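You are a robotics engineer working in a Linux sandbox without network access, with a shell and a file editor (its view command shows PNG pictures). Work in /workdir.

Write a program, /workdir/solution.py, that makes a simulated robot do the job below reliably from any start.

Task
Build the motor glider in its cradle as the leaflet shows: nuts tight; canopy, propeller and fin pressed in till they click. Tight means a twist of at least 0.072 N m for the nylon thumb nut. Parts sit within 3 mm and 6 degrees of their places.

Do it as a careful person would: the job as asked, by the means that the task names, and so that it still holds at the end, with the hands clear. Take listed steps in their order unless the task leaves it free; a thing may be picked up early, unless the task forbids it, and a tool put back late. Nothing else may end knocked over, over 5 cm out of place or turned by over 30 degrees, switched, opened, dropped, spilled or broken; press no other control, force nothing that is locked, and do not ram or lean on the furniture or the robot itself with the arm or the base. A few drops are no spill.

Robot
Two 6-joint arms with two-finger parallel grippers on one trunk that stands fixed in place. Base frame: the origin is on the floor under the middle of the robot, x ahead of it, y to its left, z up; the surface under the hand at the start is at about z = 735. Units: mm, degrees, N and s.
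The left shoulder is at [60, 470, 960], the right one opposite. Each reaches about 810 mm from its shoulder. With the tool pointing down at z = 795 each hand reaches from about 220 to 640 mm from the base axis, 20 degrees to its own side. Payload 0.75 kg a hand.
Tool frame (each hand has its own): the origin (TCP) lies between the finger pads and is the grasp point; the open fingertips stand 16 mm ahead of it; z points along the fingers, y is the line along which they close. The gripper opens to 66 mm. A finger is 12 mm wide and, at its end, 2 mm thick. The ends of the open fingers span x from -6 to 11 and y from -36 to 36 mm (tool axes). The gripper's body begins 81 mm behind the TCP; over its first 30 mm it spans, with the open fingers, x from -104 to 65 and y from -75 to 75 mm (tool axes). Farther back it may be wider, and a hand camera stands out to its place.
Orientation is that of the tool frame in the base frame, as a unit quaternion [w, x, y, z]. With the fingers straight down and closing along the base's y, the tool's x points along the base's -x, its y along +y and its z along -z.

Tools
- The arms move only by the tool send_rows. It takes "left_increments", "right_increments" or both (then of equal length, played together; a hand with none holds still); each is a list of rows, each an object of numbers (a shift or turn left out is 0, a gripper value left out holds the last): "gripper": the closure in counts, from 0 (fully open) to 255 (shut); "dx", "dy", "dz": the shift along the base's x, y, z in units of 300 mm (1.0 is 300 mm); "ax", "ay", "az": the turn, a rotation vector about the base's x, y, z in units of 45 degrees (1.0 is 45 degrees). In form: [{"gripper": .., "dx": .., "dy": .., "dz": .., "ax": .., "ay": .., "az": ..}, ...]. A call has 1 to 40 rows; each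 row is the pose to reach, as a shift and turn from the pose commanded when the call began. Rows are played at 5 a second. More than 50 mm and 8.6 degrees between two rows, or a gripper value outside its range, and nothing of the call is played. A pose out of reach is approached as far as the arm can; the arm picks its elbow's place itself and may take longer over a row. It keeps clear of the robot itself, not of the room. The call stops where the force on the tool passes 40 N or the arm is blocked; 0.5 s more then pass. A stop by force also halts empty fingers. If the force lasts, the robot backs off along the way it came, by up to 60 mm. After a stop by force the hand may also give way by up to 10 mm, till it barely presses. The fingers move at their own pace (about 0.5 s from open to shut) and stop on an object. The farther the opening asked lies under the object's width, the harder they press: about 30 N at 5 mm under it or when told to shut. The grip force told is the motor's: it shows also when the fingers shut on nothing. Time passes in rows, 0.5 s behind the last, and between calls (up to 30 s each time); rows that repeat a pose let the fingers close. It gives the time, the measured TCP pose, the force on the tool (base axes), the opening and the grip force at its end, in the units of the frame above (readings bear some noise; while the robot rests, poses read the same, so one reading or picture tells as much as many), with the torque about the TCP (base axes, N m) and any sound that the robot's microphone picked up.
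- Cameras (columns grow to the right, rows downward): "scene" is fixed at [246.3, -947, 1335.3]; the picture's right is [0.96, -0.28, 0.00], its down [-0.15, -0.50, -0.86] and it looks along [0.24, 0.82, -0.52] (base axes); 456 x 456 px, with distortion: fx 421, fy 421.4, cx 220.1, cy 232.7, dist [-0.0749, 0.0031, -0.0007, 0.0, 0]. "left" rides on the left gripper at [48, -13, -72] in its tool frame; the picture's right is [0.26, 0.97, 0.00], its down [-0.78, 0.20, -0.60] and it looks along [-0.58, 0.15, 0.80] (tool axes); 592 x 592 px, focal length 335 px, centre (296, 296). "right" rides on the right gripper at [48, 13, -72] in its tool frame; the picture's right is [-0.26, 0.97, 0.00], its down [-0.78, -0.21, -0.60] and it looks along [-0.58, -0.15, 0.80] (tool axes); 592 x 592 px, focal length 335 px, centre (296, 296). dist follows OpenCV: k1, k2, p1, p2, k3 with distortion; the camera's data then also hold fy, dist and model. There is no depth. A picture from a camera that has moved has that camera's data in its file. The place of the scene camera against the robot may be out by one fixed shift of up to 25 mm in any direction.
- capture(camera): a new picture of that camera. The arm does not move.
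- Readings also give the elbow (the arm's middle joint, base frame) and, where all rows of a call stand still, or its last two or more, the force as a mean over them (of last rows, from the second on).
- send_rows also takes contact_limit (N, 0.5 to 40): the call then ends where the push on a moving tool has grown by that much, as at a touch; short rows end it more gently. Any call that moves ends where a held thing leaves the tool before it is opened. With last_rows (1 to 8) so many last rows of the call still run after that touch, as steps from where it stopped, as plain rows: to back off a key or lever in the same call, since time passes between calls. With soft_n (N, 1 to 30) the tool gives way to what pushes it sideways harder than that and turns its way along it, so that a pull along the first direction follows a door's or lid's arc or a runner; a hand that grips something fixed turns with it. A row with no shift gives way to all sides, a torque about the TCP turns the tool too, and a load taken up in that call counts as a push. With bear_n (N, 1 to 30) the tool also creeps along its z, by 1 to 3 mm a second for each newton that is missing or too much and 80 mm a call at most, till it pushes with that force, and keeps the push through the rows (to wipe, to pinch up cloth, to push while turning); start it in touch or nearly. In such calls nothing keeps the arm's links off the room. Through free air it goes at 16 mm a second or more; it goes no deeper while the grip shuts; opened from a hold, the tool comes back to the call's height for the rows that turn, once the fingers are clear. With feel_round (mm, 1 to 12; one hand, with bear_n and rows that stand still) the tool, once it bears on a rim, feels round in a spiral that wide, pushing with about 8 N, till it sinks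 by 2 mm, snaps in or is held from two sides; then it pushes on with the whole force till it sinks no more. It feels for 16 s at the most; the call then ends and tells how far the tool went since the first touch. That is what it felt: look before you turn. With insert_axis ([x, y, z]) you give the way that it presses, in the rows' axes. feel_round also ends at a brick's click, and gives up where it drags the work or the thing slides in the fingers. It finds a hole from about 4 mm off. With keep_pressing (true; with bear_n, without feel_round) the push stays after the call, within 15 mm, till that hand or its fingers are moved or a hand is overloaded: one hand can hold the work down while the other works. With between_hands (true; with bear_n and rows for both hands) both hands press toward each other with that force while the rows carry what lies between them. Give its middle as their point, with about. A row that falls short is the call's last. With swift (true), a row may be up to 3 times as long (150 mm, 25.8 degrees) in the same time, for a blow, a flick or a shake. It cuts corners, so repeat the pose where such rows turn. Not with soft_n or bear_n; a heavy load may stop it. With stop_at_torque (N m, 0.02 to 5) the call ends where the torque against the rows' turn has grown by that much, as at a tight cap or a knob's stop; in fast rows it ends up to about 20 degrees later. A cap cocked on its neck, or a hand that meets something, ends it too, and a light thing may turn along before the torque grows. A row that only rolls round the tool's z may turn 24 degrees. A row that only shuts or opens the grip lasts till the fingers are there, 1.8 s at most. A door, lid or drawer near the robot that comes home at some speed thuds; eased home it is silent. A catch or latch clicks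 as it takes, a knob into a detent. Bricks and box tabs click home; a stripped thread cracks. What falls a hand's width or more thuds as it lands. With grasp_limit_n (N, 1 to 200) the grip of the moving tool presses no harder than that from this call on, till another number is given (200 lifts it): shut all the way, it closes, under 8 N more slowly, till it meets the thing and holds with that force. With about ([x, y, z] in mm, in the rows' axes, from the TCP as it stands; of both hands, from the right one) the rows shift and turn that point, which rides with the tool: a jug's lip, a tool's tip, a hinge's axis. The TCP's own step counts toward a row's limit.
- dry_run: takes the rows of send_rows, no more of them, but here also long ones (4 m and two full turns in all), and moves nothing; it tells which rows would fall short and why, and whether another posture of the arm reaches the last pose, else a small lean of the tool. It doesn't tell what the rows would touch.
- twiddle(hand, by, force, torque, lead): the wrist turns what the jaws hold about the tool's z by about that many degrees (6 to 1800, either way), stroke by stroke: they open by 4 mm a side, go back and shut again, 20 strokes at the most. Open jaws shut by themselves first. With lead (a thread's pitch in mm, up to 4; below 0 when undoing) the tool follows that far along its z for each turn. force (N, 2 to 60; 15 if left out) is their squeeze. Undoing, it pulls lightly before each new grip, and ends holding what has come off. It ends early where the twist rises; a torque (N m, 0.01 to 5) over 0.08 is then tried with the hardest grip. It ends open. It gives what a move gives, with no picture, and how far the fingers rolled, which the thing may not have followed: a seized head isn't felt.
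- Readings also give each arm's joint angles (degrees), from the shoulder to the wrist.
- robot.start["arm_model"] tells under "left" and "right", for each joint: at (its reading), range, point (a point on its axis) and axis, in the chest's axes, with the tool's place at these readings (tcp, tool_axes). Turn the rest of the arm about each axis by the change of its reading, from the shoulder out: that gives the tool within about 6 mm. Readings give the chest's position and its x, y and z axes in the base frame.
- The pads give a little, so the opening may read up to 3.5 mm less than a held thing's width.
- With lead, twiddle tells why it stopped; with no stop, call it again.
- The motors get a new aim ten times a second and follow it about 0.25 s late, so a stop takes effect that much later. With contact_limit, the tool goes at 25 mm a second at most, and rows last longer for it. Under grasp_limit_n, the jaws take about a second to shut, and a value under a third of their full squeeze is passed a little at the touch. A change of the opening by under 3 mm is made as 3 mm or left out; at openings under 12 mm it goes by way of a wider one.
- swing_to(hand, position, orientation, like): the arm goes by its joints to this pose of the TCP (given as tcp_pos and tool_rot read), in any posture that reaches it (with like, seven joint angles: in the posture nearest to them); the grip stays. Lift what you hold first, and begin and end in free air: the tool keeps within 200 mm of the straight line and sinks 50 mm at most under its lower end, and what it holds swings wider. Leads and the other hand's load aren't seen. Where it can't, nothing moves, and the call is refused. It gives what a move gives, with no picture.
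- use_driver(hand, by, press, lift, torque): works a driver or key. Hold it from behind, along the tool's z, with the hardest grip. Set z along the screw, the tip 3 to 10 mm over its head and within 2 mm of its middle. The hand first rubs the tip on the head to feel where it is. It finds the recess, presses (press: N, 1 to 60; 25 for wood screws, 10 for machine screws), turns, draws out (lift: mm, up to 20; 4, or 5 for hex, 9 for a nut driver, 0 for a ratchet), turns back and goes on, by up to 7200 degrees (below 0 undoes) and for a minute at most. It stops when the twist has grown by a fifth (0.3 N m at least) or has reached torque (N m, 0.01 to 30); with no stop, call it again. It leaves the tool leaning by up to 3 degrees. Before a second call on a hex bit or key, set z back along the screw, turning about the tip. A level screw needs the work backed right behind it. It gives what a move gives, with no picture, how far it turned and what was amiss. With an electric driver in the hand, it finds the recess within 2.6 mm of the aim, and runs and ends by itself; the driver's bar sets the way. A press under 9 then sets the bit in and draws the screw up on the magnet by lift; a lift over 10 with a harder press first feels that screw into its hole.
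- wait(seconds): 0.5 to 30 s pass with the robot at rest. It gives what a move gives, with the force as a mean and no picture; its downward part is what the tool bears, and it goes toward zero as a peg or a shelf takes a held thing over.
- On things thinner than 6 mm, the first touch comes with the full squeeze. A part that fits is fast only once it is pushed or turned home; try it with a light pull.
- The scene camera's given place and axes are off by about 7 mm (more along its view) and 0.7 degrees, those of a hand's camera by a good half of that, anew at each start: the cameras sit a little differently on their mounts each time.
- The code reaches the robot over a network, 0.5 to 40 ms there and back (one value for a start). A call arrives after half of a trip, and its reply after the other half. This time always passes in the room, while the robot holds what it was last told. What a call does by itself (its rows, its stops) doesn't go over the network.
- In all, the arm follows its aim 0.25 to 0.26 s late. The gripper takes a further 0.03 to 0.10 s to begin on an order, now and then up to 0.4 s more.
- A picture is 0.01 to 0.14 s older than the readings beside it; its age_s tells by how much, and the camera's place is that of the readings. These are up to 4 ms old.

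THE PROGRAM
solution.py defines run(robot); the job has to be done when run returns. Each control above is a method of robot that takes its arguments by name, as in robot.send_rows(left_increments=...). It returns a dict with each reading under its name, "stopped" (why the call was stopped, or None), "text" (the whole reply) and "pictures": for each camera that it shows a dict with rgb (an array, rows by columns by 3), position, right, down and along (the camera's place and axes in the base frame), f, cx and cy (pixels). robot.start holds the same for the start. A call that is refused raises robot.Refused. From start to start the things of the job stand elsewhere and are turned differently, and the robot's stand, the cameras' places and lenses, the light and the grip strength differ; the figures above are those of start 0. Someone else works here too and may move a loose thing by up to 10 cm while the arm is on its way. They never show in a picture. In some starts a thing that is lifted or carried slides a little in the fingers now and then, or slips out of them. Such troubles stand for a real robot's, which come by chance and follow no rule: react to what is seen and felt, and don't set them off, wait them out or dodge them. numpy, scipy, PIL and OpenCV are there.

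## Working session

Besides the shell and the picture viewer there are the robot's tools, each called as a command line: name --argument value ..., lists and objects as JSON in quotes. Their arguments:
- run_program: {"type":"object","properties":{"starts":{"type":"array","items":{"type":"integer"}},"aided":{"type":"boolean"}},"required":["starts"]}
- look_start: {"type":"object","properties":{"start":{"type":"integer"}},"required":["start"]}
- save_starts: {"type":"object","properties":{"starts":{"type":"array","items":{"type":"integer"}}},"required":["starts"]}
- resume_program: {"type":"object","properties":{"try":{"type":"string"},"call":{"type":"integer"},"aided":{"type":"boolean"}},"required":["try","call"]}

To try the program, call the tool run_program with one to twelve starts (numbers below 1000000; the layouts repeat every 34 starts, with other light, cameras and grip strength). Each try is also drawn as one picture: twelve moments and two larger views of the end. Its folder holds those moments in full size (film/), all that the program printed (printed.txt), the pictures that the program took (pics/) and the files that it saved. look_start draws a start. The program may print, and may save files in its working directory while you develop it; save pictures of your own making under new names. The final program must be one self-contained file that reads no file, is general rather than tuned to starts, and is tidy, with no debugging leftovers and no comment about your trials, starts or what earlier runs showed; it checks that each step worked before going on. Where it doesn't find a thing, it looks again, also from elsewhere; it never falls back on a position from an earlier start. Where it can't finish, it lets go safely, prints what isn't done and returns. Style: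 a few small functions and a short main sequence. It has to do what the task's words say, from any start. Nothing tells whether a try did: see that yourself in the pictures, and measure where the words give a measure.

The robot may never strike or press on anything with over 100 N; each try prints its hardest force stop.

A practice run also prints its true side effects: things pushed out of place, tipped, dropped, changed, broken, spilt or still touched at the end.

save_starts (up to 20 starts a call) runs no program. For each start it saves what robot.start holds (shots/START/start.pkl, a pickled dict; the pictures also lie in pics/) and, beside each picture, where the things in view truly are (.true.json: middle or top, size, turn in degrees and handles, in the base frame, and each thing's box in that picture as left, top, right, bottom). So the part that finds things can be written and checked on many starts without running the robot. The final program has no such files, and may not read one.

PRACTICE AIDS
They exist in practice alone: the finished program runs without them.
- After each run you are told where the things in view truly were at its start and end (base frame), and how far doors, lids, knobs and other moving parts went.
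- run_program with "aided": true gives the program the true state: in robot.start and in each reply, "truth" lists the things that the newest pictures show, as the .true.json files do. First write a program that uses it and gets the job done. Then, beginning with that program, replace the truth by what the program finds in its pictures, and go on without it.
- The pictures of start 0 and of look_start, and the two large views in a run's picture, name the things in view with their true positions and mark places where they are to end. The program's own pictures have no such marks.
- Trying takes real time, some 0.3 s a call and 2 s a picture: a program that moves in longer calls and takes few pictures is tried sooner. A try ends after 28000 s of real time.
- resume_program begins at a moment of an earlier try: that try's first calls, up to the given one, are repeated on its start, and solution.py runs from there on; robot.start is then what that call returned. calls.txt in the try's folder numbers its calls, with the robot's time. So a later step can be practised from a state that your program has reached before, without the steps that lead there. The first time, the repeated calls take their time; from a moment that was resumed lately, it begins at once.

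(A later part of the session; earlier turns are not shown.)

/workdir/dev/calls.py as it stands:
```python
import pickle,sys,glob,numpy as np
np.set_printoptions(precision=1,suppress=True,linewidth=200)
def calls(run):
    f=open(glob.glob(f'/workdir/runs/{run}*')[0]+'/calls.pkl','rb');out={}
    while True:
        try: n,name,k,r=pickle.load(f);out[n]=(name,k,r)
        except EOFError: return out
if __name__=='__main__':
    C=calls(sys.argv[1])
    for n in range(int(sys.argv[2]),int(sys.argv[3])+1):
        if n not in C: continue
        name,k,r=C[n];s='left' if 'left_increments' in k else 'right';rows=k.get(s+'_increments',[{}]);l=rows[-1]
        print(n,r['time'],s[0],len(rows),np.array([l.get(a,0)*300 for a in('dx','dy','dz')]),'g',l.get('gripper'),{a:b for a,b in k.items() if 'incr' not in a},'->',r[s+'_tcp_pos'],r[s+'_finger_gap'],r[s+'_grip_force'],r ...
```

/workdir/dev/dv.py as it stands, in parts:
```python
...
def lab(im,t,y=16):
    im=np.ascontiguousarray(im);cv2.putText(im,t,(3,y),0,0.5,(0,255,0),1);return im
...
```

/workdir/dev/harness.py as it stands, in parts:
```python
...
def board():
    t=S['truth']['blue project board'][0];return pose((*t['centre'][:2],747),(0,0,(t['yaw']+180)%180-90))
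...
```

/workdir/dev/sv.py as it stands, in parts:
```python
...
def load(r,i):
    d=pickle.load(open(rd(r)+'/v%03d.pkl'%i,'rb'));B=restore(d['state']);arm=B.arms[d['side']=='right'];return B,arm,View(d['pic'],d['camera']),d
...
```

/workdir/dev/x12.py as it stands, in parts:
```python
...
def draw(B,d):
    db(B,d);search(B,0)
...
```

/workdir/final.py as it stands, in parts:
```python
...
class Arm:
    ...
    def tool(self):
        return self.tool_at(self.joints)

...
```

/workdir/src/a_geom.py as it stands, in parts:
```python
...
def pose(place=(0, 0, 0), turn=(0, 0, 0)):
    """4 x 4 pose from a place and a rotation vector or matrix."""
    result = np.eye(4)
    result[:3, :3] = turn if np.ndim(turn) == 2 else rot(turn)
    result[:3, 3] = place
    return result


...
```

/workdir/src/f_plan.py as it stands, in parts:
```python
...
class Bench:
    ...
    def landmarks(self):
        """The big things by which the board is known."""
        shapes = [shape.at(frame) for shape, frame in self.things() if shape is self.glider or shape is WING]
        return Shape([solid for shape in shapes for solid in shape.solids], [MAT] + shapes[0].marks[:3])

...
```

```bash
cd /workdir; for s in 179 181 178 180; do echo == $s; W=170 dev/lg 046_start$s 3000 | awk '/done10|install the nut cannot/{f=1} f' | grep -E "handle|stroke |board|!!|TROUB|squares|no grid" | grep -v "cannot be" | cut -c1-175| head -16; done
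```

```text
== 179
510 v128 handle left 19.80 [ 1.56 -0.08 0.19 0. -0.44 0.07]
517 v129 handle right 30.00 [ 1.03 -4.82 -0.27 -0.51 0.12 -0.62]
518 v129 stroke [([133.38, 1.48, -0.12, -0.21, -0.51, -0.07]), ([134.04, 1.74, -0.56, 0.85, -0.85, -0.17])] [-0.4 1.9 1.9]
524 v129 look l no grid
526 v130 look l no grid
528 v131 look l no grid
530 v132 look l no grid
531 v133 !! stopped in row 1 (left hand): the force on the tool passed its limit at 40 N (the readings are from after the stop); the commanded pose is now the measured on
531 v133 TROUBLE return_board stopped in row 1 (left hand): the force on the tool passed its limit at 40 N (the readings are from after the stop); the commanded pose is n
== 181
452 v112 handle left 19.90 [ 0.08 0.15 -1.15 0.2 0.29 0.02]
457 v113 handle right 29.80 [-0.24 -5.07 0.17 -0.21 0.25 -0.37]
458 v113 stroke [([144.15, 0.88, -0.09, -0.13, -0.61, 0.14]), ([142.59, 1.05, -0.74, 0.56, -0.97, -0.14])] [-0.3 0.7 -0.1]
464 v113 look l no grid
466 v114 look l no grid
468 v115 look l no grid
470 v116 look l no grid
472 v117 look l no grid
474 v118 look l no grid
476 v119 look l no grid
478 v120 look l no grid
480 v121 look l no grid
482 v122 look l no grid
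482 v123 TROUBLE return_board the board is not found
== 178
622 v165 handle left 19.90 [ 0.62 -0.07 0.15 -0.19 -0.13 -0.2 ]
628 v166 handle right 29.90 [ 1.99 -5. -0.34 -0.3 0.26 -0.51]
629 v166 stroke [([133.42, 3. , -0.51, 0.3 , -0.8 , 0.05]), ([132.32, 1.48, -1. , 0.59, -0.47, -0.09])] [-1.8 0.4 2.4]
635 v166 look l no grid
637 v167 look l no grid
639 v168 look l no grid
641 v170 squares [486, 70, 78, 81, 83]
644 v171 squares [366, 13, 37, 114, 115]
644 v171 board [([561.69, 77.17, 745.5 ]), ([561.95, 72.28, 746.19])] [(-2.4697422667214854), (-2.335598091547696)]
== 180
552 v162 handle left 19.90 [-0.88 -0.13 0.05 -0.01 0.05 -0.09]
558 v163 handle right 29.90 [ 0.73 -5.33 -0.63 -0.24 0.35 -1.18]
559 v163 stroke [([151.99, 0.04, -0.14, -0.21, -0.8 , 0.13]), ([150.36, 0.28, -1.69, 0.32, -0.73, 0.21])] [1.4 2.4 0.4]
565 v163 look l no grid
567 v164 look l no grid
569 v165 look l no grid
571 v166 look l no grid
573 v168 squares [248, 19, 60, 126, 132]
575 v169 squares [331, 11, 27, 112, 112]
575 v169 board [([562.84, -13.16, 748.01]), ([551.77, -9.96, 746.76])] [(2.113022596275733), (2.2172393471061342)]
```

```bash
cd /workdir/dev; python calls.py 046_start179 519 533 | cut -c1-150; cat > t4.py <<'EOF'
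from sv import *
ims=[]
for i in (130,131,132,133):
    B,arm,v,d=load('046_start179',i)
    ims.append(lab(draw(v,[(B.landmarks(),pose())],others=[arm.hand],box=(0,0,592,592),size=370,gam=.8),str(i)))
    print(arm.board[:3,3],arm.tool[:3,3],np.sqrt(np.diag(arm.error_doubt))[:6])
cv2.imwrite('/workdir/pics/m.png',np.hstack(ims))
EOF
python t4.py
```

```text
519 1221.3 l 1 [0. 0. 0.] g 101 {'grasp_limit_n': 200} -> [531.3, 367.5, 767.7] 39.9 0.1 [-1.6, 0.4, 0.6]  
520 1223.4 l 8 [-8.4 -1.7 54.3] g None {} -> [523.5, 364.3, 814.5] 39.9 0.1 [2.4, -0.3, -0.3]  
521 1224.3 r 1 [0. 0. 0.] g 62 {'grasp_limit_n': 200} -> [549.7, -296.8, 765.1] 49.8 0.2 [-0.9, -0.4, 0.5]  
522 1226.5 r 8 [-7.6 -1.3 54.4] g None {} -> [540.6, -296.6, 810.7] 49.8 0.0 [2.3, 1.0, -1.4]  
523 1229.0 l 10 [ -71.7 -181.2  117.1] g 0 {} -> [451.7, 182.3, 933.7] 66.0 0.0 [-1.1, 0.4, -0.7]  
525 1233.2 l 11 [14.8 85.7 16.2] g 138 {} -> [469.1, 268.5, 948.5] 30.0 0.1 [1.0, -0.1, -0.8]  
527 1236.2 l 7 [-47.   74.7 -37.4] g 0 {} -> [422.2, 340.5, 916.0] 66.0 0.1 [1.0, -0.5, 0.1]  
529 1240.3 l 13 [  24.5 -234.1   14.6] g 0 {} -> [457.6, 96.9, 927.4] 66.0 0.1 [-3.9, 3.8, -3.3]  
531 1242.0 l 9 [-46.9 162.9  24.7] g 0 {} -> [451.6, 102.8, 905.3] 66.0 0.1 [-2.0, 0.7, -1.6] stopped in row 1 (left hand): the force on the tool pass
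532 1242.8 r 1 [0. 0. 0.] g 32 {'grasp_limit_n': 200} -> [540.2, -296.3, 812.2] 57.8 0.1 [-1.1, -0.8, -0.1]  
533 1244.7 r 7 [ 0.3 -0.7 45.1] g None {} -> [539.0, -297.6, 850.9] 57.8 0.1 [0.1, -0.7, -0.7]  
[551.65  -1.99 748.04] [-94.89 204.86 183.99] [33.05 22.86  0.99  0.08  0.12  3.04]
[551.65  -1.99 748.04] [-76.26 288.89 198.41] [33.05 22.86  0.99  0.08  0.12  3.04]
[551.65  -1.99 748.04] [-119.31  361.27  164.57] [33.05 22.86  0.99  0.08  0.12  3.04]
[551.65  -1.99 748.04] [-93.68 117.93 179.91] [33.05 22.86  0.99  0.08  0.12  3.04]
```

View /workdir/pics/m.png

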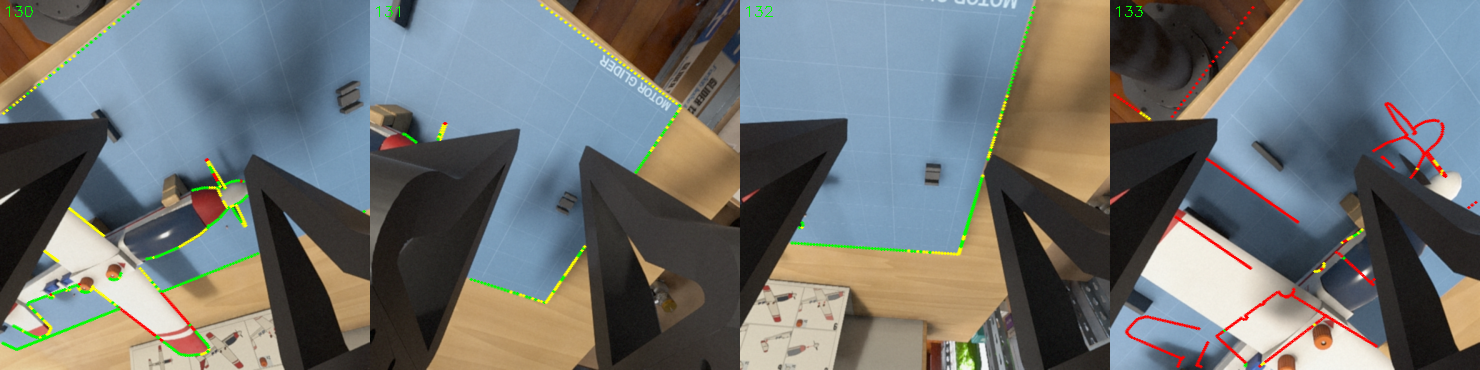

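```bash
cd /workdir; ls; wc -l src/*; cat src/a_geom.py src/b_model.py
```

```text
dev
final.py
pics
runs
shots
solution.py
src
src_bak1
src_bak2
src_bak3
src_bak4
src_bak5
src_bak6
src_bak7
src_bak8
start0
   207 src/a_geom.py
   105 src/b_model.py
   254 src/c_view.py
   275 src/d_arm.py
    88 src/e_kit.py
   179 src/f_plan.py
   325 src/g_find.py
   367 src/h_job.py
   141 src/i_main.py
  1941 total
"""Builds the motor glider in its cradle.

All places are in the board's frame: the origin is the middle of the board's top, x points away from the robot, y toward
the glider's nose and z up. Units are mm, degrees and N. The hand cameras find their own place from the board's grid,
which calibrates each arm as it works; parts are measured by fitting their outlines to the pictures.
"""
import collections
import contextlib
import functools
import itertools
import re

import cv2
import numpy as np
from numpy.linalg import inv, norm
from scipy.spatial import ConvexHull

X, Y, Z = np.eye(3)
HOOKS = []  #DEV
def note(*a): [h(*a) for h in HOOKS]  #DEV


class Trouble(Exception):
    """A step did not work out."""


# ---------------------------------------------------------------- geometry

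def rot(vector):
    """Rotation matrix of a rotation vector in degrees."""
    return cv2.Rodrigues(np.radians(np.asarray(vector, float)))[0]


def rotvec(matrix):
    return np.degrees(cv2.Rodrigues(np.ascontiguousarray(matrix[:3, :3]))[0].ravel())


def pose(place=(0, 0, 0), turn=(0, 0, 0)):
    """4 x 4 pose from a place and a rotation vector or matrix."""
    result = np.eye(4)
    result[:3, :3] = turn if np.ndim(turn) == 2 else rot(turn)
    result[:3, 3] = place
    return result


def apply(frame, points):
    return np.asarray(points, float) @ frame[:3, :3].T + frame[:3, 3]


def moved(frame, step, about=None):
    """The frame shifted by step[:3] and turned by step[3:] (if given) about a point, both in the outer axes."""
    about = frame[:3, 3] if about is None else np.asarray(about, float)
    turn = rot(step[3:]) if len(step) > 3 else np.eye(3)
    return pose(about + step[:3] + turn @ (frame[:3, 3] - about), turn @ frame[:3, :3])


def between(start, end, about=None):
    """The step with which moved() takes start to end."""
    about = start[:3, 3] if about is None else np.asarray(about, float)
    change = end @ inv(start)
    return np.r_[apply(change, about) - about, rotvec(change)]


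def unit(vectors):
    return vectors / np.maximum(norm(vectors, axis=-1, keepdims=True), 1e-12)


def heading(frame):
    return np.degrees(np.arctan2(frame[1, 0], frame[0, 0]))


def angle(a, b):
    return np.degrees(np.arccos(np.clip(unit(a) @ unit(b), -1, 1)))


class Solid:
    """A convex body. Its tint tells how its colour stands out from what is round it (None: its outline isn't used)."""

    def __init__(self, points, tint=None):
        hull = ConvexHull(np.asarray(points, float))
        normals = hull.equations[:, :3]
        pairs = [(i, j) for i, row in enumerate(hull.neighbors) for j in row if j > i and normals[i] @ normals[j] < 0.999999]
        self.tint = tint
        self.points = hull.points[hull.vertices]
        self.faces = hull.points[hull.simplices]
        walls = np.c_[np.r_[np.eye(3), -np.eye(3)], np.r_[-hull.max_bound, hull.min_bound]]
        self.planes = np.unique(np.r_[hull.equations, walls].round(5), axis=0)
        self.ends = np.array([hull.points[np.intersect1d(*hull.simplices[list(pair)])] for pair in pairs])
        self.sides = normals[np.array(pairs)]
        self.middle = (self.points.min(0) + self.points.max(0)) / 2
        self.radius = norm(self.points - self.middle, axis=1).max()

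    def hit(self, eye, rays):
        """How far along each unit ray from the eye the body begins (inf where the ray misses it)."""
        result = np.full(len(rays), np.inf)
        near = norm(np.cross(rays, self.middle - eye), axis=1) < self.radius
        slope = rays[near] @ self.planes[:, :3].T + 1e-12
        reach = -(self.planes[:, :3] @ eye + self.planes[:, 3]) / slope
        enter, leave = np.where(slope < 0, reach, 0).max(1), np.where(slope > 0, reach, np.inf).min(1)
        result[near] = np.where(enter < leave, enter, np.inf)
        return result

    def distance(self, points):
        """A lower bound of each point's distance from the body, negative inside."""
        return (points @ self.planes[:, :3].T + self.planes[:, 3]).max(1)

    def outline(self, eye):
        """The edges that bound the body as seen from the eye, each running with the body on its left."""
        facing = np.einsum('ijk,ik->ij', self.sides, eye - self.ends[:, 0]) > 0
        ends = self.ends[facing[:, 0] != facing[:, 1]]
        left = np.cross(ends[:, 1] - ends[:, 0], self.points.mean(0) - ends[:, 0])
        return np.where((np.sum(left * (eye - ends[:, 0]), 1) > 0)[:, None, None], ends, ends[:, ::-1])


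class Mark:
    """A flat patch on a surface; its corners run anticlockwise as seen from outside.

    Where it is the top of a wall (1) or the mouth of a pocket (-1), only edges that hide their wall are used.
    """

    def __init__(self, corners, tint, sides=None, wall=0):
        corners = np.asarray(corners, float)
        self.corners, self.tint, self.sides, self.wall = corners, tint, sides, wall
        self.normal = unit(np.cross(corners, np.roll(corners, -1, 0)).sum(0))
        self.ends = np.stack([corners, np.roll(corners, -1, 0)], 1)[slice(None) if sides is None else list(sides)]

    def at(self, frame):
        return Mark(apply(frame, self.corners), self.tint, self.sides, self.wall)

    def outline(self, eye):
        sights, walls = unit(eye - self.ends.mean(1)), unit(np.cross(self.ends[:, 1] - self.ends[:, 0], self.normal))
        return self.ends[(sights @ self.normal > 0.15) & (self.wall * np.sum(sights * walls, 1) < 0.04)]


class Shape:
    """Solids and marks in one frame."""

    def __init__(self, solids, marks=()):
        self.solids, self.marks = list(solids), list(marks)
        self.points = np.vstack([solid.points for solid in self.solids])
        self.low, self.high = self.points.min(0), self.points.max(0)
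        self.middle = (self.low + self.high) / 2

    def at(self, frame):
        return Shape([Solid(apply(frame, solid.points), solid.tint) for solid in self.solids], [mark.at(frame) for mark in self.marks])

    def cloud(self, spacing):
        """Points all over the solids' surfaces."""
        patches = [self.points]
        for face in np.vstack([solid.faces for solid in self.solids]):
            count = int(norm(face - np.roll(face, 1, 0), axis=1).max() / spacing) + 1
            a, b = np.triu_indices(count + 1)
            patches.append(np.c_[a, b - a, count - b] @ face / count)
        points = np.vstack(patches)
        return np.r_[self.points, points[np.unique((points / spacing).round(), axis=0, return_index=True)[1]]]

    def distance(self, points, slack):
        """The least room between the shape and points with a slack round each; more than 25 mm is told as 25."""
        near = np.all((points > self.low - 30) & (points < self.high + 30), 1)
        points, slack = points[near], slack[near]
        return min((solid.distance(points) - slack).min(initial=25.0) for solid in self.solids) if near.any() else 25.0


def spread(*deviations):
    return np.diag(np.square(np.array(deviations, float)))


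def turned(covariance, frame):
    """A covariance of steps along the frame's own axes, for steps along the outer ones."""
    axes = np.kron(np.eye(2), frame[:3, :3])
    return axes @ covariance @ axes.T


def corners(xs, ys, zs):
    return np.array(list(itertools.product(xs, ys, zs)), float)


def bevelled(length, width, height, bevel):
    """Corners of a box that stands on the origin, with its edges cut back."""
    half = np.array([length, width, height]) / 2
    return np.vstack([corners(*[(-s, s) for s in half - bevel * (1 - axis)]) for axis in np.eye(3)]) + half * Z


def ring(radius, x, y, z, count=20):
    turns = np.arange(count) * 2 * np.pi / count
    return np.c_[x + radius * np.cos(turns), y + radius * np.sin(turns), np.full(count, z)]


def rectangle(x, y, z, size_x, size_y):
    return np.array([(-1, -1, 0), (1, -1, 0), (1, 1, 0), (-1, 1, 0)]) * (size_x / 2, size_y / 2, 0) + (x, y, z)


def mirrored(points, axis):
    points = np.asarray(points, float)
    return np.vstack([points, points * (1 - 2 * axis)])


def lathe(profile, count):
    """Points of a body turned about y, from (y, radius) pairs."""
    return np.vstack([ring(radius, 0, 0, y, count) for y, radius in profile])[:, [0, 2, 1]]


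def oval(y, half_width, low, high, roundness, turns):
    """A cross-section between a box (roundness 0) and an ellipse (1), at the given angles."""
    sides = np.c_[np.cos(np.radians(turns)), np.sin(np.radians(turns))].round(9)
    across, up = (np.sign(sides) * np.abs(sides) ** roundness).T
    return np.c_[half_width * across, np.full(len(up), y), (high + low + (high - low) * up) / 2]
from a_geom import *  #DEV


# ---------------------------------------------------------------- the kit and the hand
# Each part is drawn as it sits in the finished glider: y toward the nose, z up.

DARK, WHITE, PALE = (-0.33, -0.33, -0.33), (0.8, 0.3, -0.1), (1.0, 0.0, -0.6)
RED, YELLOW, BLUE, ORANGE = (1.0, -0.7, -0.5), (0.6, 0.4, -1.0), (0.9, -3.0, 1.9), (1.0, -0.2, -0.8)
BOARD_HALF, BOARD_THICKNESS = np.array([195.0, 450.0]), 12.0
GRID = (np.array([-172.27, -123.05, -73.89, -24.84, 24.79, 73.93, 123.11, 172.23]),
        np.array([-422.16, -372.39, -322.61, -272.72, -223.09, -174.15, -124.38, -74.62, -24.89,
                  24.98, 74.73, 124.45, 174.16, 223.79, 272.82, 322.55, 372.27, 422.07]))
DECK, STUDS = 64.0, (50.0, 6.0)
PINCH = np.array([4.2, 0.0, 14.6])


def cylinder(radius, y, low, high, tint=None, count=10):
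    return Solid(np.r_[ring(radius, 0, y, low, count), ring(radius, 0, y, high, count)], tint)


def fuselage_shape():
    stations = [(170, 22, 38), (-20, 22.1, 38), (-142.4, 11.1, 44), (-207, 9.1, 46)]
    sections = [np.r_[corners((-w, w), [y], (DECK, keel + 8)), corners((8 - w, w - 8), [y], [keel])] for y, w, keel in stations]
    turns = np.arange(0, 360, 22.5)
    nose = np.r_[oval(170, 21.1, 37, 71.3, 0.35, turns), oval(185, 20.2, 37.2, 72.7, 0.8, turns), oval(200, 13.5, 42.5, 69.5, 1, turns)]
    saddle = np.r_[corners((-22, 22), (76.6, -22), [DECK]), corners((-20, 20), (76.6, -5), [80])]
    solids = [Solid(np.r_[a, b]) for a, b in zip(sections, sections[1:])] + [Solid(nose, RED), Solid(saddle)]
    solids += [cylinder(2, y, 80, 100) for y in STUDS] + [cylinder(2, y, DECK, 68) for y in (-153, -199)]
    rear = [(side * w, y, DECK) for side in (-1, 1) for y, w, _ in stations[1:][::-side]]
    marks = [Mark(rectangle(0, 123.5, DECK, 44.1, 93), WHITE, (1, 3), 1), Mark(rear, WHITE, range(5), 1), Mark(rectangle(0, 160, DECK, 40, 20), WHITE, [2])]
    pockets = [(136, 17, 45), (96, 15, 23), (-39, 11.9, 22.9), (-71, 11.9, 22.9), (-176, 5.6, 26.8)]
    marks += [Mark(rectangle(0, y, DECK, width, length), DARK, wall=-1) for y, width, length in pockets]
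    return Shape(solids, marks + [Mark(oval(200, 3.2, 52.8, 59.2, 1, -turns), (-1.0, 0.5, 0.5))])


def blocks(*ranges):
    return Shape([Solid(corners(*block)) for block in ranges])


def canopy_shape():
    arches = [(46, 20.7, 10.4), (33.3, 21.5, 18.9), (5.7, 21.5, 25.3), (-25.4, 21.5, 24.3), (-46, 21.2, 18)]
    return Shape([Solid(np.vstack([oval(y, w, -h, h, 0.75, np.arange(0, 181, 15)) for y, w, h in arches]), DARK)])


def propeller_shape():
    blade = np.array([(x, 6.1 + side * sweep + skin, side * chord) for x, sweep, chord in ((12, -1.9, 3.8), (29, -1.7, 5.6), (53, -0.25, 2.2))
                      for side in (-1, 1) for skin in (-0.5, 0.5)])
    spinner = lathe([(0, 13), (16.3, 13), (24, 10.7), (30.1, 6.1), (33, 1.5)], 16)
    return Shape([Solid(spinner, WHITE), Solid(lathe([(0, 2), (-9, 2), (-12, 0.8)], 8)), Solid(blade, DARK), Solid(blade * (-1, 1, -1), DARK)])


def tailplane_shape():
    outline = mirrored([(12, 30.1), (79.7, 8.1), (85.9, -2.1), (85.9, -23.9), (77.5, -29)], X[:2])
    marks = [Mark(rectangle(0, 0, 5, 5.6, 26.8), DARK), Mark(rectangle(0, -8, 5, 124.2, 34), (0.0, 0.6, 0.4), (1, 3))]
    return Shape([Solid([(x, y, z) for x, y in outline for z in (0, 5)], PALE)], marks + [Mark(ring(2.25, 0, y, 5, 10), DARK) for y in (-23, 23)])


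def fin_shape():
    outline = [(29.7, 16), (-5.4, 77.9), (-12.1, 83.7), (-29.8, 83.7), (-36, 77.6), (-31.9, 16)]
    return Shape([Solid([(x, y, z) for y, z in outline for x in (-2.5, 2.5)], RED), Solid(corners((-2.5, 2.5), (-13, 13), (0, 16)), RED)])


def wing_shape():
    half = np.array([(16, 40.1, 2.2), (16, 33.8, 7.5), (16, 16.6, 9.5), (16, -38.2, 1.2), (16, 32.3, 0),
                     (218.7, 32.8, 15.5), (218.7, 28.5, 19.7), (218.7, 16.7, 21), (218.7, -21, 14.8), (218.7, 27.4, 14.9),
                     (231, 27.2, 16.8), (231, 15.7, 18.4), (231, -11.1, 14.6)])
    marks = [Mark(ring(2.4, 0, y, 9, 10), DARK) for y in (-22, 22)] + [Mark([(-7, 30, 9), (7, 30, 9), (0, 38, 9)], RED)]
    return Shape([Solid(corners((-16, 16), (-38, 40), (0, 9)), PALE), Solid(half, PALE), Solid(half * (-1, 1, 1), PALE)], marks)


def servo_shape():
    return Shape([Solid(bevelled(11, 22, 20, 1.3), BLUE), cylinder(4.5, -5, 20, 24), Solid(corners((-9, 9), (-7.2, -2.8), (24.3, 25.7)), WHITE)])


def nut_shape():
    body = np.vstack([ring(radius, 0, 0, z, 22)[:, [1, 0, 2]] for radius, z in ((6.7, 0), (7.75, 1), (7.75, 11), (6.7, 12))])
    return Shape([Solid(body, ORANGE)], [Mark(ring(2.2, 0, 0, z, 10)[::way], (-1.0, 0.0, 0.3)) for z, way in ((12, 1), (0, -1))])


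GROUND = blocks(((-250, 500), (-800, 800), (-60, -BOARD_THICKNESS)), ((-195, 195), (-450, 450), (-BOARD_THICKNESS, 0)))
BEAM = blocks(((-100, 188), (-700, 700), (750, 837)))
STANDS = blocks(((-19, 49), (135, 155), (0, 56)), ((-19, 49), (-10, 10), (0, 56)), ((-5, 35), (-205, -185), (0, 46)),
                ((-5, 35), (-220, -208), (0, 59)), ((-15, 19), (369, 389), (0, 10)), ((89, 111), (-400, -370), (0, 10)),
                ((-29, -21), (-301, -269), (0, 10)), ((61, 69), (-301, -269), (0, 10)), ((-142, -88), (-18, 18), (0, 12)))
FUSELAGE, WING = fuselage_shape(), wing_shape()
FUSELAGE_HOME, WING_HOME = pose((15, 0, 0)), pose((-114, 0, 12), (0, 0, 90))
MAT = Mark(rectangle(0, 0, 0, 384, 894), (-1.0, -0.1, 0.9))
FINGER = (np.array([(-0.8, 0, 15), (-0.8, 1.6, 15), (9.2, 0, 14.3), (9.2, 1.6, 14.3),
                    (-19.1, 5, -36.9), (-19.1, 25.2, -36.9), (20, 5, -39.6), (20, 25.2, -39.6)]),
          np.r_[corners((-21, 19), (5, 26), [-33]), corners((-27, 25), (5, 27), (-41, -55)), corners((-22, 19), (6, 27), [-81])])
PALM = Shape(blocks(((-24, 24), (-75, 75), (-115, -81)), ((24, 50), (-24, 24), (-100, -86)), ((-106, -24), (-26, 26), (-150, -100)),
                    ((-32, 32), (-36, 36), (-230, -115))).solids
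             + [Solid([(x, y, z) for x, z in ((56, -72), (67, -83), (57, -95), (45, -84)) for y in (-26, 26)])])
FINGER_CLOUD, PALM_CLOUD = np.r_[Shape([Solid(FINGER[0])]).cloud(2.5), Shape([Solid(FINGER[1])]).cloud(6)], PALM.cloud(8)


def fingers(gap):
    return Shape([Solid((piece + gap / 2 * Y) * (1, side, 1), tint) for side in (-1, 1) for piece, tint in zip(FINGER, (DARK, None))])


@functools.lru_cache(64)
def hand_cloud(gap):
    """Points over the hand in the tool's frame, and the room that each needs beyond the fingertips'."""
    points = np.r_[mirrored(FINGER_CLOUD + gap / 2 * Y, Y), PALM_CLOUD]
    return points, np.clip(-points[:, 2] / 20, 0, 5)
```

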